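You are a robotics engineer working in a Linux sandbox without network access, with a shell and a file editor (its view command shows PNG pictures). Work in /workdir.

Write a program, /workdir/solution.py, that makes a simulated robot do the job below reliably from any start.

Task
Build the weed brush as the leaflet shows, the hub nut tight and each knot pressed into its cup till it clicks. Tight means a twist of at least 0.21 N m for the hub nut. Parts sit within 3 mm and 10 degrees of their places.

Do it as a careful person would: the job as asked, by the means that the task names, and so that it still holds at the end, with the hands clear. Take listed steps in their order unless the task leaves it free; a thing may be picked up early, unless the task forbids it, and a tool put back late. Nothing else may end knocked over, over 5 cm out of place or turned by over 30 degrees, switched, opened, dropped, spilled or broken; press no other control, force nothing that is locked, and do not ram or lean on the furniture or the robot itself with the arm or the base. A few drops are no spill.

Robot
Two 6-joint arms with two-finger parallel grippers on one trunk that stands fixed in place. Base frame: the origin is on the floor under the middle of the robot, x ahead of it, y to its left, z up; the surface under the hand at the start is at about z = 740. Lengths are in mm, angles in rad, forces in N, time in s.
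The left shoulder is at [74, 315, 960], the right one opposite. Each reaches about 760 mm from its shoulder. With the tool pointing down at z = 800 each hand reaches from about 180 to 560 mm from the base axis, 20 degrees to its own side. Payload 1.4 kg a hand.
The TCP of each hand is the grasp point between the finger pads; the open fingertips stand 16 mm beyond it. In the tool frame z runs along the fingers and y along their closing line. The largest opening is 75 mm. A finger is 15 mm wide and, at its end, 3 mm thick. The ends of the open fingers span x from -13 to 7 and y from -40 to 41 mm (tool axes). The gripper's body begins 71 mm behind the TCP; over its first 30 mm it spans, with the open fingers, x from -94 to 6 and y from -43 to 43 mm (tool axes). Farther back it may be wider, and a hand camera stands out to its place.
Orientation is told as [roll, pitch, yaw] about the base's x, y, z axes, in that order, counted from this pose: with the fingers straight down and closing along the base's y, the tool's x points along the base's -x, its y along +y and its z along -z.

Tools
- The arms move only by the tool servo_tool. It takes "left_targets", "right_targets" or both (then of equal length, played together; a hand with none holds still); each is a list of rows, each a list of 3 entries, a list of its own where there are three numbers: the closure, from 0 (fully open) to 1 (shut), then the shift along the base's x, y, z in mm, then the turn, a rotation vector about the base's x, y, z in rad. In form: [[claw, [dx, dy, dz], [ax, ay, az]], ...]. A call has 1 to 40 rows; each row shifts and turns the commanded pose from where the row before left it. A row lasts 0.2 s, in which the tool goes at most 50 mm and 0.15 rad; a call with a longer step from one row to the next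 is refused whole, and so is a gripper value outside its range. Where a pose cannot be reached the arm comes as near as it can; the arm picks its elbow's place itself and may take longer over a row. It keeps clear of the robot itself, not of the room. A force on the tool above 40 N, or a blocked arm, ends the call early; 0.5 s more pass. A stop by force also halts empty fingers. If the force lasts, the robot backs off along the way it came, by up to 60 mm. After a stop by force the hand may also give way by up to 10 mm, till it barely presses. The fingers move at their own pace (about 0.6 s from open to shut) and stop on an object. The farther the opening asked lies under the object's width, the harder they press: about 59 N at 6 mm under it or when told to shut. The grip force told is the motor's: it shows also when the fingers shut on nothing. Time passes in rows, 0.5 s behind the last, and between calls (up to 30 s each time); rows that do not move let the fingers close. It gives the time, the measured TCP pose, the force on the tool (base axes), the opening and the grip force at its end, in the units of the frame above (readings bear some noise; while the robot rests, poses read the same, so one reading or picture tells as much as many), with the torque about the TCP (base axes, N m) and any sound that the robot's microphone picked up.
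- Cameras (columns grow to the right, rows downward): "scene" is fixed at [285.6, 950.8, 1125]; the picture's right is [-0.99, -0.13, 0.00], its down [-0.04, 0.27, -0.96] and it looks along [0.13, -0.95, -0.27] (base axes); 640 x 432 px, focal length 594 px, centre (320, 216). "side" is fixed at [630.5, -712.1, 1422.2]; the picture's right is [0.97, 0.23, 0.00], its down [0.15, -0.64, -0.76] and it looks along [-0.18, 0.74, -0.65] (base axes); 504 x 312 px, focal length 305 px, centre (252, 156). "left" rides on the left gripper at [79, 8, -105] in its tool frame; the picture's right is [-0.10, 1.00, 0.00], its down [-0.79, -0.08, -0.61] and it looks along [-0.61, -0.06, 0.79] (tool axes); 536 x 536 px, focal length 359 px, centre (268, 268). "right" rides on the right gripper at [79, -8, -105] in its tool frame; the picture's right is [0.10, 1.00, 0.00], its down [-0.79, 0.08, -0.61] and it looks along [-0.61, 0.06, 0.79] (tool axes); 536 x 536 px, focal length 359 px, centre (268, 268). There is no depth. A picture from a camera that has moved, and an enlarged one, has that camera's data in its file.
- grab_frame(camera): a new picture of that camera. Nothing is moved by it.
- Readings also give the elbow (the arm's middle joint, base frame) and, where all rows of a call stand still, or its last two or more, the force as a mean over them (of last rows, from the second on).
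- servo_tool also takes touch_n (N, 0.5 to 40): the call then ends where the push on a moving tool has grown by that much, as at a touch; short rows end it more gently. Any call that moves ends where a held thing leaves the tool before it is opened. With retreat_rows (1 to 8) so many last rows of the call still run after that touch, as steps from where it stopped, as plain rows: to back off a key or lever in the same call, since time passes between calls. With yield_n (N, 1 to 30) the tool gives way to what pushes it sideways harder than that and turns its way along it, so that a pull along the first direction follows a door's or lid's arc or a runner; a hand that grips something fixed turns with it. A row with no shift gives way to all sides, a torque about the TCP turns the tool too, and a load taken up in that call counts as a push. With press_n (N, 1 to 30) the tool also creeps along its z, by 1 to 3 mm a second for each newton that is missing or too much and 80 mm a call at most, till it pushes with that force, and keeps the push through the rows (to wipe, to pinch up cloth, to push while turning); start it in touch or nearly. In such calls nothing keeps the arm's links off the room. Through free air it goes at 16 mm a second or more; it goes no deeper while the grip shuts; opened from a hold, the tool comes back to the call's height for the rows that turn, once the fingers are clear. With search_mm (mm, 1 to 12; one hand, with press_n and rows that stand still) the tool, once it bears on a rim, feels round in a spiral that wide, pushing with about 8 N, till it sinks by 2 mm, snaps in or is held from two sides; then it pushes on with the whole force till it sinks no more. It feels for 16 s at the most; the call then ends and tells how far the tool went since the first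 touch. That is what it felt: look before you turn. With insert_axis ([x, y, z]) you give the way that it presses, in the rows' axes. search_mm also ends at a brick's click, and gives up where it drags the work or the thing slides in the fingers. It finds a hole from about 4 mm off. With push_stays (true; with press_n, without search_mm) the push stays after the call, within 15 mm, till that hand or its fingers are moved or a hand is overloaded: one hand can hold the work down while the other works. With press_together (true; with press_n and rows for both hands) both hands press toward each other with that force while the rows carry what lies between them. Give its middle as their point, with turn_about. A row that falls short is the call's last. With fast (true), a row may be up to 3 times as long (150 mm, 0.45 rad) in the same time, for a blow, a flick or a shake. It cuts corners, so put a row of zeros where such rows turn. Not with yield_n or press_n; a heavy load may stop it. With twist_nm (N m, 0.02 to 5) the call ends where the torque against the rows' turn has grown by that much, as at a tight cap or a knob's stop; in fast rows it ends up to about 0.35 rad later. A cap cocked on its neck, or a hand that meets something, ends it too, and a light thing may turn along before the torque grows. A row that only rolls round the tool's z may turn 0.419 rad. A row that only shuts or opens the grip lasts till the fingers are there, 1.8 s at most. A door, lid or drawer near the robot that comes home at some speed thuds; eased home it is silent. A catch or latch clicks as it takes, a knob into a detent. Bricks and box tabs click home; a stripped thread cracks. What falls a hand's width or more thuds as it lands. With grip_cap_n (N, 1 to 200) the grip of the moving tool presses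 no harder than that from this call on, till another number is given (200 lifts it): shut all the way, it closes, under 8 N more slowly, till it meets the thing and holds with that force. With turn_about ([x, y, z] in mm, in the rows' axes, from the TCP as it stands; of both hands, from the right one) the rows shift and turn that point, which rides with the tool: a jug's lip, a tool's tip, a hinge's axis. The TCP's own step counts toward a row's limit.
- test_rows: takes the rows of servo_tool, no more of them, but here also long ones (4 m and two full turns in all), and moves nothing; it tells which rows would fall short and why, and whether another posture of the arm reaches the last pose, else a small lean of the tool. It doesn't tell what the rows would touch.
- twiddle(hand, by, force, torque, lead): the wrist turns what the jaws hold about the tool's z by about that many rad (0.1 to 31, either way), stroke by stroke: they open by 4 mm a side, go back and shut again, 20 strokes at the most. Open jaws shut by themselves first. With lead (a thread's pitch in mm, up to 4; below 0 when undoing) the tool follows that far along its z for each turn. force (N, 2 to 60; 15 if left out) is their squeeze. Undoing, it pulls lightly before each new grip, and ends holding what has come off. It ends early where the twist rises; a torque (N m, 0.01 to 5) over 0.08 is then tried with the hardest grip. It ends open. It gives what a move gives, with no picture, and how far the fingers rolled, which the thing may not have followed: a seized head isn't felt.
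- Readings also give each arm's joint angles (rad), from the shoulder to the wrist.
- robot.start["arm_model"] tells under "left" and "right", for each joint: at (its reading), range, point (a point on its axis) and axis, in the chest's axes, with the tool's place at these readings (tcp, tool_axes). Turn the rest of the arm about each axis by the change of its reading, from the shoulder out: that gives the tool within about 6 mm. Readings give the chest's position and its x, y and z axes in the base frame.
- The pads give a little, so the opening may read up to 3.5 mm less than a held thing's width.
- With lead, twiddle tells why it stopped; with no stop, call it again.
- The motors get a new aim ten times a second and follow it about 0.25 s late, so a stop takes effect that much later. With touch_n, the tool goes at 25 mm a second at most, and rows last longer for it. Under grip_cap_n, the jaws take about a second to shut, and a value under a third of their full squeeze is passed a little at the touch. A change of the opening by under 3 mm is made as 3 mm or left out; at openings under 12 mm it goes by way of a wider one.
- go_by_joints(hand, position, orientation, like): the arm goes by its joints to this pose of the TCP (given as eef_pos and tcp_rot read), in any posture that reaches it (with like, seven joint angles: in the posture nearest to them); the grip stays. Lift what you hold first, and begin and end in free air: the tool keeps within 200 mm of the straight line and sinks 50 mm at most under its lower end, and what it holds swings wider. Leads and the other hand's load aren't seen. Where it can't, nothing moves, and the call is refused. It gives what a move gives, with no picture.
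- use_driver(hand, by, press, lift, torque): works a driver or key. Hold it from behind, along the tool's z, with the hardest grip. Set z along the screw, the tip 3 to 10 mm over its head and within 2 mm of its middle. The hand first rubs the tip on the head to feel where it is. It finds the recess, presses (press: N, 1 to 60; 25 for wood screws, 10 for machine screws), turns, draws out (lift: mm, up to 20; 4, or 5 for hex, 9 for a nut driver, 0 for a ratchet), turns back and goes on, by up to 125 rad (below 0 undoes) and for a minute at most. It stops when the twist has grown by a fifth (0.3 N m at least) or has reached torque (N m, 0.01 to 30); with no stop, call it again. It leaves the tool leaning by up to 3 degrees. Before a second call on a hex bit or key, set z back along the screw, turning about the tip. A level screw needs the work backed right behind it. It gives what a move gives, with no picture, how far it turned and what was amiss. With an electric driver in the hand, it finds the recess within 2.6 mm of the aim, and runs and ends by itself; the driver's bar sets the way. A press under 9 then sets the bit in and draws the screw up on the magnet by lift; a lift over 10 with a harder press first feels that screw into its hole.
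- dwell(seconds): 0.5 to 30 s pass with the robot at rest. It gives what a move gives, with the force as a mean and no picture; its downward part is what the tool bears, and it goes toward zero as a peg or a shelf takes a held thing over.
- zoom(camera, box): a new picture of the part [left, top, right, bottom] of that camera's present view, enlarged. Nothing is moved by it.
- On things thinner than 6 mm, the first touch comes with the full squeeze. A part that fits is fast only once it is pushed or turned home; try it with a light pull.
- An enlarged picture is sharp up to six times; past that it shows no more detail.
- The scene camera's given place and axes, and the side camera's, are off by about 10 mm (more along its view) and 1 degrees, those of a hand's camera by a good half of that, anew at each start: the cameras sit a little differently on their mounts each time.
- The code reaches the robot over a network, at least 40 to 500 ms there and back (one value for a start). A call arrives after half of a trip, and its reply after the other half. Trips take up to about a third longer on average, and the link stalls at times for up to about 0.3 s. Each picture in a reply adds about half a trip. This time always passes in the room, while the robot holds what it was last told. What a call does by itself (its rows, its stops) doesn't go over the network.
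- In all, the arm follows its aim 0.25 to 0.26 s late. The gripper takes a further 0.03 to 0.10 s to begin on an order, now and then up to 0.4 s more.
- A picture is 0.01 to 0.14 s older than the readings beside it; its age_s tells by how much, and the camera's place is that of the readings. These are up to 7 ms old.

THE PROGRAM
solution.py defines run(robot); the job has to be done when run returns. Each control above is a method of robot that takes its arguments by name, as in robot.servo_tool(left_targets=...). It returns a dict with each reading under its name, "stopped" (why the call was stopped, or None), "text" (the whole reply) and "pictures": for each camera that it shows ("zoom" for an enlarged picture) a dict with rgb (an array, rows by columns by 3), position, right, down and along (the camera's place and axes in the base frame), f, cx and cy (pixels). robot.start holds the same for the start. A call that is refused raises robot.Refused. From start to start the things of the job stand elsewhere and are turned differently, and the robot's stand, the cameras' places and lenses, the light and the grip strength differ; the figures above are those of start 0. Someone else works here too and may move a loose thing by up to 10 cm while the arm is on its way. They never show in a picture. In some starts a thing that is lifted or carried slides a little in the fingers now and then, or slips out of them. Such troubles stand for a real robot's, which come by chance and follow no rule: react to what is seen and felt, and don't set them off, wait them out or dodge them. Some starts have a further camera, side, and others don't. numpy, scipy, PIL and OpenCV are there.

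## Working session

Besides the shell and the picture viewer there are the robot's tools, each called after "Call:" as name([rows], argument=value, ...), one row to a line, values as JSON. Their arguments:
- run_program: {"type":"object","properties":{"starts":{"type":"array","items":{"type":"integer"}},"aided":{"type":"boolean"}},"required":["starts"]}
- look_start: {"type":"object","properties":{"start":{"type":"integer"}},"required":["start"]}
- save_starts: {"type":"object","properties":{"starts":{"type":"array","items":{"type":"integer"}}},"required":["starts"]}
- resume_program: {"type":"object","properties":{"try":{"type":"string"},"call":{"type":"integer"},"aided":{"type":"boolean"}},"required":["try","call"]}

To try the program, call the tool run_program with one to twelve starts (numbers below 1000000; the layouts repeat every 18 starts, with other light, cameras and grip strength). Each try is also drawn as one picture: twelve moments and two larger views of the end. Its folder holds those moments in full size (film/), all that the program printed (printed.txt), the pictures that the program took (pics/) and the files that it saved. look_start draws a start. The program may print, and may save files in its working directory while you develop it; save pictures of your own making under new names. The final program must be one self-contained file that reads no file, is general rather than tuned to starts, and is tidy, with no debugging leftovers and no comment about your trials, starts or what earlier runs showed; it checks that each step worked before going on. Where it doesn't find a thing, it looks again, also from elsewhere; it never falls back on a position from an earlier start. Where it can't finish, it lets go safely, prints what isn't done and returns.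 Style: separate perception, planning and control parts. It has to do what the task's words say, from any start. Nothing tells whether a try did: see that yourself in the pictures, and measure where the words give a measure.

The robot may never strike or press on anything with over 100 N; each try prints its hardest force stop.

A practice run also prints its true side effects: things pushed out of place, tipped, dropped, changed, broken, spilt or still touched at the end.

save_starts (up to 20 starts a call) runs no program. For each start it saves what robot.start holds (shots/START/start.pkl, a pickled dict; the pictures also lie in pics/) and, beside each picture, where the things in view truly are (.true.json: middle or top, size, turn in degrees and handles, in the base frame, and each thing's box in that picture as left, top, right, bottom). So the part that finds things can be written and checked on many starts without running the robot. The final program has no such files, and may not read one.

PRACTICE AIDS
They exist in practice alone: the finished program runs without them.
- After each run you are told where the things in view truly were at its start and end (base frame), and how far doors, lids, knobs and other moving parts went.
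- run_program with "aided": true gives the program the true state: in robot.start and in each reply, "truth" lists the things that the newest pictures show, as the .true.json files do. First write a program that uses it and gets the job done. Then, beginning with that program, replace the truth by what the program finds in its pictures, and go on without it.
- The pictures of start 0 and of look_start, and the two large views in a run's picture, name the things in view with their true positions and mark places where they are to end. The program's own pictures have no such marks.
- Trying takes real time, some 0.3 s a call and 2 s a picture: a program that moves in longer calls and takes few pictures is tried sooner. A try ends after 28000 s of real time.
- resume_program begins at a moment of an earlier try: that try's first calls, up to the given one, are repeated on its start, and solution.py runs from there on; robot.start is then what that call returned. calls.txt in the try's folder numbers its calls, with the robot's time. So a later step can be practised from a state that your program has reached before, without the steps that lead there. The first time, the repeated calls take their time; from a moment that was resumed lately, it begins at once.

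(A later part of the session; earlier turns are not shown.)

```bash
cd /workdir && cat src/40_plan.py src/45_grips.py
```

```text
# ======================================================================================
# Planning: where to look from, how to grip, and what is in the way
# ======================================================================================

def rest_pose(model):
    """Where a hand waits, clear of the work and of the other hand."""
    heading = SIDE[model.hand] * 25 * DEG
    place = model.linkage.base + [240 * np.cos(heading), 240 * np.sin(heading), 20]
    return pose(leaning(heading), place)


def aimed_pose(model, target, distance, lean=0.0, roll=0.0, tip=0.0, sight=(-0.28, 0.0, 0.96)):
    """A tool pose that has a target at a distance from the camera, along a line of sight (tool axes)."""
    place = target
    for _ in range(6):
        rotation = leaning(model.heading_to(place), lean, roll, tip)
        tool = pose(rotation, target - rotation @ (distance * unit(sight) + model.mount[:3, 3]))
        place = tool[:3, 3] - rotation @ model.linkage.hand
    return tool


def calibration_poses(model, middle):
    """Varied views of the disc, the far ones first."""
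    side = SIDE[model.hand]
    wishes = [(400, 12, 0, 0), (340, 15, 50, -12), (310, 20, 95, -20), (320, 25, 40, 15),
              (300, 32, 0, 0), (300, 25, -45, -12), (320, 20, -95, 15), (250, 15, -15, 0)]
    poses = []
    for distance, lean, roll, tip in wishes:
        for extra in range(0, 30, 3):
            tool = aimed_pose(model, middle, distance, (lean + extra) * DEG, side * roll * DEG, side * tip * DEG)
            tool[2, 3] = max(tool[2, 3], BOARD_Z + 130)
            if model.slack(tool) > 8 * DEG:
                poses.append(tool)
                break
    return poses


def viewing_pose(model, target, distance, roll=0.0):
    """The steepest view of a target that the arm reaches, or None."""
    for lean in range(-15, 55, 3):
        tool = aimed_pose(model, target, distance, lean * DEG, roll)
        if model.slack(tool) > 6 * DEG:
            return tool
    return None


def survey_spots(hand, board, offset=(0, 0)):
    """Overlapping spots on a hand's half of the board, in the order of one sweep."""
    rows = [(-175, (350, 215, 70)), (-50, (100, 240, 380)), (75, (350, 215, 75))]
    return [carry(board, [x + offset[0], SIDE[hand] * (y + offset[1]), -CUP_TOP]) for x, columns in rows for y in columns]


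def side_glance(bench, model, tool, point, balls):
    """A tool pose that sees a point from another side than a given one does, or None."""
    for step in (22, -22, 14, -14):
        for axis in (0, 1):
            aside = nudged(backed(tool, 25), np.r_[step * DEG * tool[:3, axis], 0, 0, 0], point)
            if model.slack(aside) > 4 * DEG and min(room(bench, limb_balls(model, aside, balls))) > 15:
                return aside
    return None


# ---- the hand as a solid -------------------------------------------------------------

def finger_points():
    """Points on a finger's two faces, with y counted from its pad."""
    levels, back, inner, outer = [-70, -48, -14, 16], [-94, -56, -28, -5], [2, 2, 0.7, 0], [24, 23, 8.5, 3]
    points = []
    for z in (16, 11, 5, -2, -10, -19, -28, -38, -48, -59):
        start = np.interp(z, levels, back)
        for x in np.linspace(start, 6, int(np.clip(2.6 - start / 11, 3, 6))):
            points += [[x, np.interp(z, levels, face), z] for face in (inner, outer)]
    return np.array(points)


FINGER_POINTS = finger_points()
TIP_CORNERS = np.array(list(itertools.product((-5.0, 6.0), (0.0, 3.0), [FINGER_TIP])))
# Balls (x, y, z, radius) that fill the gripper's body, its motor and the camera's bar.
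BODY_BALLS = np.array([[x, y, -86, 20] for x in np.linspace(-81, -7, 4) for y in (-30, 0, 30)]
                      + [[-44, 0, z, 35] for z in (-115, -140)] + [[x, 0, -123, 12] for x in (0, 20, 40, 60)])


def paired(points, opening):
    """Points of one finger, on both fingers at an opening."""
    points = points + [0, opening / 2, 0]
    return np.r_[points, points * [1, -1, 1]]


def hand_balls(model, opening):
    """The hand in its tool frame, as balls."""
    fingers = paired(FINGER_POINTS, opening)
    camera = carry(model.told_mount, list(itertools.product((-6, 6), (-6, 6), (-14, -26))))
    return np.r_[np.c_[fingers, np.zeros(len(fingers))], BODY_BALLS, np.c_[camera, np.full(8, 10.0)]]


def part_balls(part):
    points = part.surface()
    return np.c_[points, np.zeros(len(points))]


def placed(tools, balls):
    """Balls given in the tool frame, at tool poses."""
    centres = balls[:, :3] @ np.swapaxes(tools[..., :3, :3], -1, -2) + tools[..., None, :3, 3]
    return np.concatenate([centres, np.broadcast_to(balls[:, 3:], centres.shape[:-1] + (1,))], -1)


def arm_balls(model, tools):
    """The forearm and the wrist at tool poses, as balls."""
    elbow, wrist, flange = model.linkage.joints_at(model.linkage.solve(tools))
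    centres = np.stack([elbow + share * (wrist - elbow) for share in (0.25, 0.5, 0.75, 1)] + [flange], -2)
    return np.concatenate([centres, np.full(centres.shape[:-1] + (1,), 50.0)], -1)


def limb_balls(model, tools, balls):
    return np.concatenate([placed(tools, balls), arm_balls(model, tools)], -2)


def gap_between(first, second):
    """The least distance between two sets of balls."""
    return (cdist(first[:, :3], second[:, :3]) - first[:, 3:] - second[:, 3]).min()


def room(bench, balls, but=(), floor=True):
    """For sets of balls: the least distance to what is fixed, and to loose parts; both up to 25 mm."""
    centres, radii = balls[..., :3], balls[..., 3]
    fixed, loose = np.full((2,) + radii.shape, 25.0)
    low = centres[..., 2] - radii < BOARD_Z + 100
    if low.any():
        points, spare = centres[low], radii[low]
        standing = [part for part in bench.parts if part.fitted]
        fixed[low] = np.minimum(bench.support(points) if floor else bench.fixture(points),
                                bench.others(points, [part for part in standing if part not in but], 75)) - spare
        loose[low] = bench.others(points, [part for part in bench.parts if part not in [*but, *standing]], 75) - spare
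    some = np.s_[..., ::3, :]
    around = np.minimum((bench.surroundings(centres[some]) - radii[..., ::3]).min(-1),
                        (bench.surroundings(centres[..., -32:, :]) - radii[..., -32:]).min(-1))
    return np.minimum(np.minimum(fixed.min(-1), around - 4), 25), np.minimum(loose.min(-1), 25)


def backed(tools, distance):
    """Tool poses drawn back along the fingers."""
    return shifted(tools, -distance * tools[..., :3, 2])


# ---- grips ---------------------------------------------------------------------------

@dataclass(frozen=True)
class Seat:
    """A place to hold a part by: its height over the foot, its width, and the spot on the pads that meets it."""
    height: float
    width: float
    pad: tuple


FERRULE = Seat(11.5, 14.0, (-1, 0, 9.5))
HEAD = Seat(52.0, 24.5, (0, 0, 7))
HUB_RIM = Seat(8.5, 44.0, (0, 0, 10))
NUT_HEAD = Seat(15.0, 30.0, (0, 0, 10))
LEANS = np.arange(5, 51, 5) * DEG
# The angles of grips on a knot that leave its other end free for the other hand.
SIDE_ON = {FERRULE: np.r_[np.arange(-160, -64, 5), np.arange(85, 161, 5)] * DEG,
           HEAD: np.r_[np.arange(-100, -29, 5), np.arange(50, 131, 5)] * DEG}
APPROACH = 65.0


@dataclass
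class Grip:
    """A way for a hand to take a part. The angle is that between the part's axis and the way back along the fingers."""
    hand: str
    seat: Seat
    angle: float
    tool: np.ndarray
    opening: float
    cost: float


def grip_poses(part, seat, spins, angles):
    """Tool poses with the pads on a seat, spun about the part's axis and leant from it."""
    rotation = np.column_stack([*across(part.axis), part.axis]) @ leaning(spins, angles)
    return pose(rotation, part.at(seat.height) - rotation @ seat.pad)


def shortfall(value, wanted):
    return np.maximum(wanted - value, 0)


def posture_cost(model, tools):
    """How awkward tool poses are for an arm; infinite out of reach."""
    angles = model.rough_angles(tools)
    slack = model.linkage.slack(angles) / DEG
    cost = 0.02 * shortfall(slack, 10) ** 2 + (angles[..., 4] / (45 * DEG)) ** 2 + 0.4 * (angles[..., 5] / (90 * DEG)) ** 2
    return np.where(slack > 1.5, cost + (shortfall(angles[..., 2], 60 * DEG) / (18 * DEG)) ** 2, np.inf)


def crowding_cost(fixed, loose):
    """How tight a place is; infinite where the hand would hit something."""
    cost = 0.25 * shortfall(fixed, 5) ** 2 + 0.12 * shortfall(loose, 5) ** 2
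    return np.where((fixed > 0.3) & (loose > -4), cost, np.inf)


def lifted_clear(bench, tools, seat, opening):
    """How far tool poses must rise for the fingertips to clear the ground, shut, and nearly to clear it, open."""
    gaps = [bench.ground(placed(tools, np.c_[paired(TIP_CORNERS, width), np.zeros(8)])[..., :3]).min(-1) - wanted
            for width, wanted in ((seat.width, 0.8), (opening, -1.2))]
    return shortfall(np.minimum(*gaps), 0)


def bite(tools, part, seat):
    """How far the fingertips reach past a part's axis."""
    across_part = unit(np.cross(tools[:, :3, 1], part.axis))
    across_part *= np.sign((across_part * tools[:, :3, 2]).sum(1, keepdims=True))
    corners = placed(tools, np.c_[TIP_CORNERS, np.zeros(4)])[..., :3] - part.at(seat.height)
    return np.einsum("tcx,tx->tc", corners, across_part).max(1)


# Ways to straddle a part: the gaps to its two sides, and how much higher than usual.
STRADDLES = [(6, 6, 0), (4, 4, 0), (5, 5, 2.5), (2, 5, 0), (5, 2, 0), (2.5, 2.5, 0), (5, 5, 4.5), (2, 5, 2.5), (5, 2, 2.5),
             (0, 5, 0), (5, 0, 0), (0, 5, 2.5), (5, 0, 2.5)]


def ways_to_pick(bench, model, part, seat, angles, extra=None):
    """A hand's grips on a resting part, the best first. extra gives further costs for tool poses and their angles."""
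    spins, angles = (grid.ravel() for grid in np.meshgrid(np.arange(0, 360, 5) * DEG, angles))
    tools = grip_poses(part, seat, spins, angles)
    cost = posture_cost(model, tools) + np.where(tools[:, 2, 2] < -0.4, 2.5 * tools[:, 2, 1] ** 2, np.inf)
    cost += sum(5.0 * (turn_between(tools, tool) < 35 * DEG) for tool in part.tried)
    keep = np.isfinite(cost)
    tools, angles, cost = tools[keep], angles[keep], cost[keep]
    if extra and len(tools):
        cost = cost + extra(tools, angles)
    keep = np.argsort(cost)[:min(np.isfinite(cost).sum(), 400)]
    tools, angles, cost = tools[keep], angles[keep], cost[keep]
    lying = abs(part.axis[2]) < 0.7
    grips = []
    for first, second, higher in STRADDLES:
        opening = seat.width + first + second
        tried = shifted(tools, (first - second) / 2 * tools[:, :3, 1])
        rise = lifted_clear(bench, tried, seat, opening) + higher
        tried = shifted(tried, rise[:, None] * UP)
        depth = bite(tried, part, seat) if lying else 7 - rise
        base = cost + 0.12 * (6 - min(first, second)) ** 2 + np.where(depth > 2, 0.35 * shortfall(depth, 6) ** 2, np.inf)
        keep = np.flatnonzero(base < min([grip.cost for grip in grips], default=np.inf))
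        balls = hand_balls(model, opening)
        rough = base[keep] + crowding_cost(*room(bench, placed(tried[keep], balls), [part], floor=False))
        for index in keep[np.argsort(rough)[:min(np.isfinite(rough).sum(), 8)]]:
            total = base[index] + approach_cost(bench, model, part, tried[index], balls)
            if np.isfinite(total):
                grips.append(Grip(model.hand, seat, angles[index], tried[index], opening, float(total)))
    return sorted(grips, key=lambda grip: grip.cost)


def renewed_grip(bench, model, part, grip):
    """The best grip near a planned one on a part that has been seen anew, or None."""
    def straying(tools, _):
        turned = turn_between(tools, grip.tool) / DEG
        return np.where(turned < 30, (turned / 12) ** 2, np.inf)

    return next(iter(ways_to_pick(bench, model, part, grip.seat, [grip.angle], straying)), None)


def approach_cost(bench, model, part, tool, balls):
    """How tight the hand's way to a grip is; infinite if it is barred."""
    way = np.array([backed(tool, distance) for distance in (0, 4, 9, 18, 30, 45, APPROACH)] + [shifted(tool, 16 * UP)])
    limb = limb_balls(model, way, balls)
    fixed, loose = room(bench, limb, [part], floor=False)
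    body = room(bench, limb[0, 2 * len(FINGER_POINTS):], [part])[0]
    return crowding_cost(min(fixed.min(), body), loose.min()) if np.isfinite(posture_cost(model, way).max()) else np.inf


def placing_costs(bench, model, tools, width, rise):
    """The cost of setting a part down at tool poses, from so far above, and of letting go."""
    cost = posture_cost(model, tools) + 0.5 * posture_cost(model, shifted(tools, rise * UP))
    keep = np.isfinite(cost)
    if keep.any():
        way = np.stack([tools[keep], backed(tools[keep], 25)])
        fixed, loose = room(bench, placed(way, hand_balls(model, width + 10)))
        cost[keep] += crowding_cost(fixed.min(0), loose.min(0) - 2)
    return cost


def lean_costs(bench, model, goal, seat):
    """For each of the leans, the cost of setting a part down at its goal with that grip."""
    spins, angles = np.meshgrid(np.arange(0, 360, 5) * DEG, LEANS)
    costs = placing_costs(bench, model, grip_poses(goal, seat, spins, angles), seat.width, 25)
    return costs.min(1) + ((LEANS - 15 * DEG) / (25 * DEG)) ** 2


def aligning(held, goal, spins):
    """Tool poses that bring a part, given in the tool frame, to its goal, spun about the axis."""
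    frames = [np.column_stack([first, np.cross(part.axis, first), part.axis]) for part in (goal, held)
              for first in [across(part.axis)[0] if held.corner is None else unit(part.corner)]]
    rotation = frames[0] @ about(2, spins) @ frames[1].T
    return pose(rotation, goal.foot - rotation @ held.foot)


def fitting_spins(held):
    return np.arange(0, 360, 3 if held.corner is None else 60) * DEG


def best_placing(bench, model, held, goal, width, rise, near=None):
    """The best tool pose for setting a held part down at its goal, or None. near is a pose to keep to."""
    tools = aligning(held, goal, fitting_spins(held))
    costs = placing_costs(bench, model, tools, width, rise)
    if near is not None:
        costs += (turn_between(tools, near) / (3 * DEG)) ** 2
    return tools[costs.argmin()] if np.isfinite(costs.min()) else None


def between_pads(part, seat):
    """A part's pose in the tool frame after the pads have centred it and turned it into their plane."""
    axis = unit(part.axis * [1, 0, 1])
    corner = None if part.corner is None else unit(part.corner - axis * (part.corner @ axis))
    return replace(part, foot=part.at(seat.height) * [1, 0, 1] - seat.height * axis, axis=axis, corner=corner)


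# ---- which knot goes where, by which hands --------------------------------------------

def other_hand(name):
    return HANDS[name == HANDS[0]]


@dataclass
class Errand:
    """A knot's way to a cup: the first grip, then the seats by which the hands take it from each other in turn."""
    knot: Part
    cup: int
    grip: Grip
    passes: tuple
    leans: np.ndarray    # the costs of the leans for the last hand
    cost: float


def seated_knot(bench, cup):
    return Part("knot", carry(bench.disc, CUPS[cup]) - CUP_DEPTH * UP, UP)


def errands_for(bench, models, knot, cup, leans, picks):
    """The ways to bring one knot to one cup; picks keeps the grips that do not depend on the cup."""
    for name, model in models.items():
        own, other = leans[name], leans[other_hand(name)]
        if knot.axis[2] > 0.5 and np.isfinite(own.min()):
            grips = ways_to_pick(bench, model, knot, HEAD, LEANS, lambda _, angles: own[np.searchsorted(LEANS, angles)])
            if grips:
                yield Errand(knot, cup, grips[0], (), own, grips[0].cost)
                continue
        for seat, passes, last in ((FERRULE, (HEAD,), other), (HEAD, (FERRULE, HEAD), own)):
            if np.isfinite(last.min()):
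                if (knot, name, seat) not in picks:
                    picks[knot, name, seat] = ways_to_pick(bench, model, knot, seat, pick_angles(knot, seat), end_on_cost)
                for grip in picks[knot, name, seat][:1]:
                    yield Errand(knot, cup, grip, passes, last, grip.cost + last.min() + 2.5 * len(passes) - 1.5)


def end_on_cost(_, angles):
    """How awkward it is to pass on a knot that points away from the hand."""
    return (shortfall(125 * DEG, abs(angles)) / (18 * DEG)) ** 2


def pick_angles(knot, seat):
    return LEANS if seat is HEAD and knot.axis[2] > 0.8 else SIDE_ON[seat]


def in_the_way(bench, cup):
    """The loose parts that stand in a cup or lie over it."""
    column = seated_knot(bench, cup).at(np.linspace(12, 80, 8))
    return [part for part in bench.parts if not part.fitted and part.distance(column).min() < 10]


def next_errand(bench, models, knots, cups):
    """The best errand to the hardest of some cups that can be served, or None."""
    leans = {cup: {name: lean_costs(bench, model, seated_knot(bench, cup), HEAD) for name, model in models.items()}
             for cup in cups}
    picks, best = {}, None
    for cup in sorted(cups, key=lambda cup: -sum(min(costs.min(), 12) for costs in leans[cup].values())):
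        for knot in (knot for knot in knots if in_the_way(bench, cup) in ([], [knot])):
            for errand in errands_for(bench, models, knot, cup, leans[cup], picks):
                errand.cost += 3 * knot.failures - 8 * (np.linalg.norm(knot.middle - bench.disc[:3, 3]) < DISC_RADIUS)
                if best is None or errand.cost < best.cost:
                    best = errand
        if best:
            return best
    return None
```

```bash
cd /workdir && cat src/50_moves.py src/60_control.py
```

```text
# ---- from hand to hand ---------------------------------------------------------------

@dataclass
class Handover:
    giver: np.ndarray    # tool pose
    grip: Grip           # the taker's


def sphere_points(count):
    """Directions spread evenly over a sphere."""
    z = np.linspace(-1, 1, count + 2)[1:-1]
    return ring(np.arange(count) * 137.508)[0] * np.sqrt(1 - z ** 2)[:, None] + z[:, None] * UP


def meeting_cost(taker, giver_balls, held, tool, opening):
    """How near two hands come, and how much the giver hides the knot; all is given in the giver's tool frame."""
    balls = hand_balls(taker, opening)
    gap = min(gap_between(placed(shifted(backed(tool, taking), giving * UP), balls), giver_balls)
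              for taking, giving in ((0, 0), (25, 0), (APPROACH, 0), (0, 20), (0, 50)))
    eye = carry(backed(tool, APPROACH), taker.told_mount[:3, 3])
    sight = eye + np.linspace(0, 0.85, 12)[:, None] * (held.middle - eye)
    hiding = shortfall(gap_between(np.c_[sight, np.zeros(12)], giver_balls), 12)
    return 0.02 * shortfall(gap, 20) ** 2 + 0.02 * hiding ** 2 + shortfall(tool[2, 2], 0) if gap > 8 else np.inf


def plan_handover(bench, giver, taker, held, width, seat, angles, angle_costs):
    """Where one hand presents a knot and how the other takes it by a seat, or None."""
    count, opening = 24, seat.width + 20
    spins = np.arange(count) * 2 * np.pi / count
    giver_balls = hand_balls(giver, width + 12)
    takings = [(grip_poses(held, seat, spin, angles[index]), angles[index], angle_costs[index])
               for index in np.flatnonzero(np.isfinite(angle_costs)) for spin in spins]
    costs = np.array([cost + meeting_cost(taker, giver_balls, held, tool, opening) for tool, _, cost in takings])
    best_spins = np.argsort(costs.reshape(-1, count), axis=1)[:, [0, 2, 5, 9]]
    chosen = [index for index in (best_spins + np.arange(0, len(costs), count)[:, None]).ravel() if np.isfinite(costs[index])]
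    if not chosen:
        return None
    turns = np.concatenate([aligning(held, Part("knot", -axis * held.length / 2, axis), spins) for axis in sphere_points(110)])
    places = np.array(list(itertools.product((330, 390, 450, 510), (-70, 0, 70), [BOARD_Z + 135])))
    aside = 4.0 * (bench.level(places) < BOARD_Z) + 0.5 * (np.linalg.norm(places[:, :2] - bench.disc[:2, 3], axis=1) < 130)
    presented = np.concatenate([shifted(turns, place) for place in places])
    own = posture_cost(giver, presented) + np.repeat(aside, len(turns)) + 2 * shortfall(-presented[:, 2, 2], 0.3)
    few = np.argsort(own)[:min(np.isfinite(own).sum(), 2000)]
    taken = presented[few][:, None] @ np.array([takings[index][0] for index in chosen])
    total = own[few, None] + costs[chosen] + posture_cost(taker, taken) + 2 * shortfall(-taken[..., 2, 2], 0.3)
    for row, column in zip(*np.unravel_index(np.argsort(total, None)[:min(np.isfinite(total).sum(), 300)], total.shape)):
        giving, taking = presented[few[row]], taken[row, column]
        ways = [np.array([tool, backed(tool, APPROACH)]) for tool in (giving, taking)]
        limbs = [limb_balls(model, way, hand_balls(model, opening)) for model, way in zip((giver, taker), ways)]
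        if (min(np.min(room(bench, limb)) for limb in limbs) > 12
                and all(model.slack(way).min() > 6 * DEG for model, way in zip((giver, taker), ways))
                and min(gap_between(arm_balls(giver, giving), limbs[1][0]),
                        gap_between(arm_balls(taker, taking), limbs[0][0])) > 10):
            return Handover(giving, Grip(taker.hand, seat, takings[chosen[column]][1], taking, opening, total[row, column]))
    return None


# ---- through the air -----------------------------------------------------------------

def curve(corners, count):
    """A Bezier curve of joint angles."""
    share = np.linspace(0, 1, count)[:, None]
    points = [np.tile(corner, (count, 1)) for corner in corners]
    while len(points) > 1:
        points = [(1 - share) * a + share * b for a, b in zip(points, points[1:])]
    return points[0]


def ways_out(model, angles):
    """Joint readings toward which a route may first leave a pose, from the least to the most roundabout."""
    tool = model.true_tool(angles)
    shoulder, elbow = -np.eye(6)[1] * DEG, np.eye(6)[2] * DEG
    ways = [model.angles_for(aside) if model.slack(aside) > 0 else angles + lift * shoulder
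            for aside, lift in ((shifted(tool, 55 * UP), 8), (shifted(tool, 110 * UP), 16), (shifted(backed(tool, 70), 50 * UP), 20))]
    return ways + [angles + 26 * shoulder, angles + 35 * shoulder + 22 * elbow]


def plan_route(bench, model, start, goal, balls, obstacle):
    """Joint readings on a clear way from those at the start to a tool pose, or None. obstacle is the other arm."""
    end, home = model.angles_for(goal), model.angles_for(rest_pose(model))
    outs, ins = ways_out(model, start), ways_out(model, end)
    detours = [[]] + [[outs[first]] * count + middle + [ins[last]] * count for first, last, count, middle in (
        (0, 0, 1, []), (1, 1, 1, []), (1, 1, 2, []), (2, 2, 2, []), (1, 2, 2, []), (2, 1, 2, []), (3, 3, 2, []),
        (1, 1, 3, []), (4, 4, 2, []), (1, 1, 3, [home] * 2), (2, 2, 2, [home] * 3), (4, 4, 2, [home] * 3))]
    best, best_margin = None, -np.inf
    for detour in detours:
        path = curve([start] + detour + [end], 48)
        limbs = limb_balls(model, model.true_tool(path), balls)
        gaps = np.min([*room(bench, limbs), [gap_between(limb[::2], obstacle) - 10 for limb in limbs]], axis=0)
        gone = np.r_[0, np.cumsum(np.linalg.norm(np.diff(limbs[..., :3], axis=0), axis=2).min(1))]
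        wanted = np.minimum(np.minimum(gaps[0] + 0.15 * gone, gaps[-1] + 0.15 * (gone[-1] - gone)) - 2, 16)
        margin = (gaps - wanted).min()
        if margin > best_margin and (gaps > np.minimum(wanted, 6) - 2).all() and model.linkage.slack(path[8:-8]).min() > 0:
            best, best_margin = path, margin
        if best_margin > 0:
            break
    return best


# ---- the hub and the nut ---------------------------------------------------------------

def seated_hub(bench):
    return Part("hub", bench.disc[:3, 3] - HUB_DEPTH * UP, UP, corner=bench.disc[:3, 0])


def nut_at(bench, height):
    """The nut on the spindle, at a height over its seat."""
    return Part("nut", seated_hub(bench).at(15 + height), UP)


def plan_carry(bench, models, part, goal, seat):
    """The best grip by which one hand can take a part and set it down at its goal, or None."""
    grips = []
    for model in models.values():
        if part.corner is None:
            leans = lean_costs(bench, model, goal, seat)

            def placing(tools, angles):
                return leans[np.searchsorted(LEANS, angles)]
        else:
            def placing(tools, angles):
                goals = np.array([aligning(part.moved(inverse(tool)), goal, fitting_spins(part)) for tool in tools])
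                return placing_costs(bench, model, goals, seat.width, 40).min(1) + ((angles - 15 * DEG) / (25 * DEG)) ** 2
        grips += ways_to_pick(bench, model, part, seat, LEANS, placing)[:1]
    return min(grips, key=lambda grip: grip.cost, default=None)


def longest_stroke(bench, model, tools):
    """The longest run of usable poses among some that go once round the nut, clockwise."""
    angles = model.rough_angles(tools)
    usable = np.isfinite(placing_costs(bench, model, tools, NUT_HEAD.width + 6, 5)) & (model.slack(tools) > 6 * DEG)
    usable &= (angles[:, 2] > 45 * DEG) & (abs(angles[:, 4]) < 50 * DEG)
    order = np.roll(np.arange(len(tools)), -usable.argmin())
    runs = [list(run) for good, run in itertools.groupby(order, usable.__getitem__) if good]
    return tools[max(runs, key=len, default=[])]


STROKE_STEP = 3 * DEG
CLOCKWISE = -STROKE_STEP * np.arange(120)


def plan_strokes(bench, models):
    """The hand that turns the nut farthest in one stroke, and its poses along that stroke at the nut's seat."""
    strokes = [(name, longest_stroke(bench, model, grip_poses(nut_at(bench, 0), NUT_HEAD, CLOCKWISE, lean)), lean)
               for name, model in models.items() for lean in LEANS[:9]]
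    return max(strokes, key=lambda stroke: len(stroke[1]) - 0.4 * stroke[2] / DEG)[:2]


def places_to_lay(bench, part):
    """Resting poses that are free for a part that has to be put down, the roomiest first."""
    spots = level_spots(bench, 30.0)
    spots = spots[(spots[:, 2] >= BOARD_Z) & (np.linalg.norm(spots - bench.disc[:3, 3], axis=1) > DISC_RADIUS + 35)]
    spots = spots[np.ptp(bench.level(spots[:, None] + 36 * ring(np.arange(0, 360, 45))[0]), axis=1) < 1]
    if part.shape == "knot":
        holes = bench.marks[len(CUPS):] - RACK_THICKNESS * UP
        feet = np.r_[holes, np.repeat(spots, 8, axis=0)]
        axes = np.r_[np.tile(UP, (len(holes), 1)), np.tile(ring(np.arange(0, 360, 45))[0], (len(spots), 1))]
        feet = feet - 30 * axes * [1, 1, 0]
    else:
        feet, axes = spots, np.tile(UP, (len(spots), 1))
    places = [replace(part, foot=foot, axis=axis, corner=None) for foot, axis in zip(*settled(bench, part.shape, feet, axes))]
    spare = np.array([bench.others(place.at(np.linspace(0, part.length, 4)), reach=45).min() for place in places])
    return [places[index] for index in np.argsort(-spare, kind="stable") if spare[index] > 30]


def watching_pose(bench, model, point, limb, other_eye):
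    """A pose from which a hand sees a point past the other arm, and from another side than that arm's camera; or None."""
    best, least = None, np.inf
    for distance, lean, tip in itertools.product((290, 350), range(5, 50, 10), (0, 14, -14, 28, -28)):
        tool = aimed_pose(model, point, distance, lean * DEG, 0.0, tip * DEG)
        sight = unit(carry(tool, model.mount[:3, 3]) - point)
        line = point + np.outer(np.arange(20, 220, 10), sight)
        free = min(bench.others(line).min(), gap_between(np.c_[line, np.zeros(len(line))], limb))
        own = limb_balls(model, tool, hand_balls(model, FULL_OPENING))
        gap = min(gap_between(own, limb), 2 * min(room(bench, own)) + 20)
        cost = (0.3 * posture_cost(model, tool) + 8 * (unit(sight[:2]) @ unit((other_eye - point)[:2])) ** 2
                + ((sight[2] - 0.7) / 0.2) ** 2 + 0.04 * shortfall(free, 14) ** 2 + 0.002 * shortfall(gap, 70) ** 2)
        if gap > 35 and cost < least:
            best, least = tool, cost
    return best

# ======================================================================================
# Control: moving the hands and taking pictures
# ======================================================================================

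STILL = [0.0, 0.0, 0.0]
ROW_TIME = 0.2
FRICTION_LAG = np.array([0.17, 0.33, 0.21, 0.15, 0.03, 0.18]) * DEG
STIFFNESS = np.array([80.0, 80.0, 80.0, 14.0, 10.0, 10.0])     # of the joints, in N m a rad


class Trouble(Exception):
    """A step that did not work out."""


class Rig:
    """The robot, its latest readings and its two hands."""

    def __init__(self, robot):
        self.robot, self.reply = robot, robot.start
        self.hands = {name: Hand(self, name) for name in HANDS}

    def servo(self, rows, **options):
        """Plays rows, given by hand name, in as many calls as they need; tells why they were stopped, if they were."""
        length = max(len(part) for part in rows.values())
        for first in range(0, length, 40):
            targets = {name + "_targets": (part + [[part[-1][0], STILL, STILL]] * (length - len(part)))[first:first + 40]
                       for name, part in rows.items()}
            try:
                self.reply = self.robot.servo_tool(**targets, **options)
            except self.robot.Refused as refusal:
                raise Trouble(f"a move was refused: {refusal}") from refusal
            for name, hand in self.hands.items():
                hand.model.note(told_tool(self.reply, name))
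            if "out of reach" in self.reply["text"]:
                return "it cannot go as far"
            if self.reply["stopped"]:
                return self.reply["stopped"]
        return None


class Hand:
    """One arm, commanded in true poses, and what it holds."""

    def __init__(self, rig, name):
        self.rig, self.name = rig, name
        self.model = ArmModel(name, rig.reply)
        self.finder = View(rig.reply["pictures"][name], self.model, FULL_OPENING)
        self.closure = 0.0
        self.lag = np.zeros(6)
        self.strain = np.zeros(6)    # by which the joints' aims lie beyond what the hand bears on
        self.held = None     # a part, in the tool frame
        self.seat = None
        self.lost = None     # the part that last left the fingers, where it did so

    def reading(self, key):
        return self.rig.reply[f"{self.name}_{key}"]

    @property
    def angles(self):
        return self.model.angles_at(told_tool(self.rig.reply, self.name))

    @property
    def tool(self):
        return self.model.true_tool(self.angles)

    @property
    def opening(self):
        return self.reading("grip_width")

    @property
    def part(self):
        """The held part in the base frame."""
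        return self.held.moved(self.tool)

    @property
    def balls(self):
        own = hand_balls(self.model, max(self.opening, FULL_OPENING * (1 - self.closure)))
        return np.r_[part_balls(self.held), own] if self.held else own

    @property
    def limb(self):
        return limb_balls(self.model, self.tool, self.balls)

    def off(self, goal):
        """How far the TCP is from a pose."""
        return np.linalg.norm(goal[:3, 3] - self.tool[:3, 3])

    # ---- moves

    def play(self, rows, may_stop=None, **options):
        """Plays rows and checks that nothing went amiss; tells whether they were stopped for a reason that may be."""
        stopped = self.rig.servo({self.name: rows}, **options)
        if self.held and self.held.shape == "knot" and "snap" in self.rig.reply["text"]:
            self.held.fitted = True
        if self.held and not self.held.fitted and self.opening < self.seat.width - 10:
            self.lost, self.held = self.part, None
            raise Trouble(f"the {self.lost.name} slipped out of the {self.name} hand")
        if stopped and not (may_stop and may_stop in stopped):
            raise Trouble(f"the {self.name} hand was stopped: {stopped}")
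        return bool(stopped)

    def still(self, count):
        return [[self.closure, STILL, STILL]] * count

    def led(self, path):
        """A path with each joint aimed ahead by as much as friction makes it trail."""
        lags = [self.lag]
        for step in np.diff(path, axis=0):
            lags.append(np.clip(lags[-1] + step, -FRICTION_LAG, FRICTION_LAG))
        self.lag = lags[-1]
        return path + lags

    def rows(self, path, speed=1.0):
        """Eased rows along a fine path of joint readings that begins where the arm is."""
        linkage = self.model.linkage
        poses = linkage.forward(path)
        shifts = np.linalg.norm(np.diff(poses[:, :3, 3], axis=0), axis=1)
        effort = np.max([shifts / 42, turn_between(poses[1:], poses[:-1]) / 0.135,
                         np.abs(np.diff(path, axis=0)).max(1) / (9 * DEG)], axis=0)
        effort = np.r_[0, np.cumsum(effort / speed + 1e-6)]
        for count in itertools.count(int(np.ceil(effort[-1]))):
            pace = np.minimum(np.minimum(0.5 * (1 + np.arange(count)), 0.3 * (count - np.arange(count))), 1)
            if pace.sum() >= effort[-1]:
                break
        stops = np.r_[0, np.cumsum(pace)] * effort[-1] / pace.sum()
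        poses = linkage.forward(self.led(np.stack([np.interp(stops, effort, joint) for joint in path.T], 1)))
        return [[self.closure, (b[:3, 3] - a[:3, 3]).tolist(), turn_vector(b[:3, :3] @ a[:3, :3].T).tolist()]
                for a, b in zip(poses, poses[1:])]

    def strain_for(self, path, push):
        """By how much the joints' aims must lie beyond readings for the held part's foot to push straight down."""
        step = 1e-3
        tools = self.model.true_tool(path[:, None] + step * np.eye(7, 6))
        heights = tools[..., 2, :] @ np.r_[self.held.foot, 1]
        return push * (heights[:, 6:] - heights[:, :6]) / step / 1000 / STIFFNESS

    def follow(self, path, speed=1.0, rest=0, push=None, **options):
        """Moves along a path of joint readings: through the air, or with a push on what the held part meets."""
        aims = path + self.strain_for(path, push) if push else path
        aims = np.r_[np.linspace(self.angles + self.strain, aims[0], 12), aims]
        self.strain = np.zeros(6)
        stopped = self.play(self.rows(aims, speed) + self.still(rest), **options)
        if push is not None and not stopped:
            self.strain = aims[-1] - self.angles
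        return stopped

    def bear(self, tool, push, speed=0.3):
        """Aims at a pose, and beyond it by as much as makes the held part push down with a force."""
        self.follow(self.model.angles_for(tool[None]), speed, rest=2, push=push, may_stop="blocked")

    def swing_path(self, *goals):
        """Joint readings along straight runs in joint space through true poses."""
        corners = [self.angles] + [self.model.angles_for(goal) for goal in goals]
        return np.concatenate([np.linspace(a, b, 25) for a, b in zip(corners, corners[1:])])

    def swing(self, *goals, **options):
        return self.follow(self.swing_path(*goals), **options)

    def trace(self, tools, **options):
        """Moves along closely spaced true poses that begin about where the tool is."""
        path = self.model.angles_for(tools)
        return self.follow(path + (self.angles - path[0]) * np.linspace(1, 0, len(path))[:, None], **options)

    def line(self, *goals, **options):
        """Moves the TCP along straight lines through true poses."""
        corners = [self.tool, *goals]
        return self.trace(np.concatenate([poses_between(a, b, 25) for a, b in zip(corners, corners[1:])]), **options)

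    # ---- the fingers

    def set_opening(self, width):
        """The opening that the next rows ask for."""
        self.closure = float(np.clip(1 - width / FULL_OPENING, 0, 1))

    def grip(self, width):
        self.set_opening(width)
        self.play(self.still(2))

    def take(self, part, seat):
        """Shuts the fingers on a part; tells whether they hold it by that seat."""
        self.grip(0)
        if not -4 < self.opening - seat.width < 1.5:
            return False
        self.held, self.seat = between_pads(part.moved(inverse(self.tool)), seat), seat
        return True

    def release(self, spare=10):
        """Takes any push off and opens the fingers; gives the part where they leave it."""
        if self.strain.any():
            self.follow(self.angles[None], speed=0.4, rest=1)
        part, self.held = self.part, None
        self.grip(self.seat.width + spare)
        return part

    # ---- the camera

    def look(self):
        picture = self.rig.robot.grab_frame(camera=self.name)["pictures"][self.name]
        return View(picture, self.model, self.opening)

    def look_closely(self, points, margin):
        """An enlarged picture that holds points, with a margin in mm round them."""
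        view = self.finder
        view.place(self.tool @ self.model.mount)
        points = np.reshape(points, (-1, 3))
        pixels = view.project(points)
        spare = margin * max(view.scale_at(point) for point in points)
        half = np.clip(np.ptp(pixels, axis=0).max() / 2 + spare, view.size[0] / 12, view.size[0] / 2)
        middle = np.clip((pixels.min(0) + pixels.max(0)) / 2, half, view.size - half)
        box = [int(round(edge)) for edge in np.r_[middle - half, middle + half]]
        return View(self.rig.robot.zoom(camera=self.name, box=box)["pictures"]["zoom"], self.model, self.opening)
```

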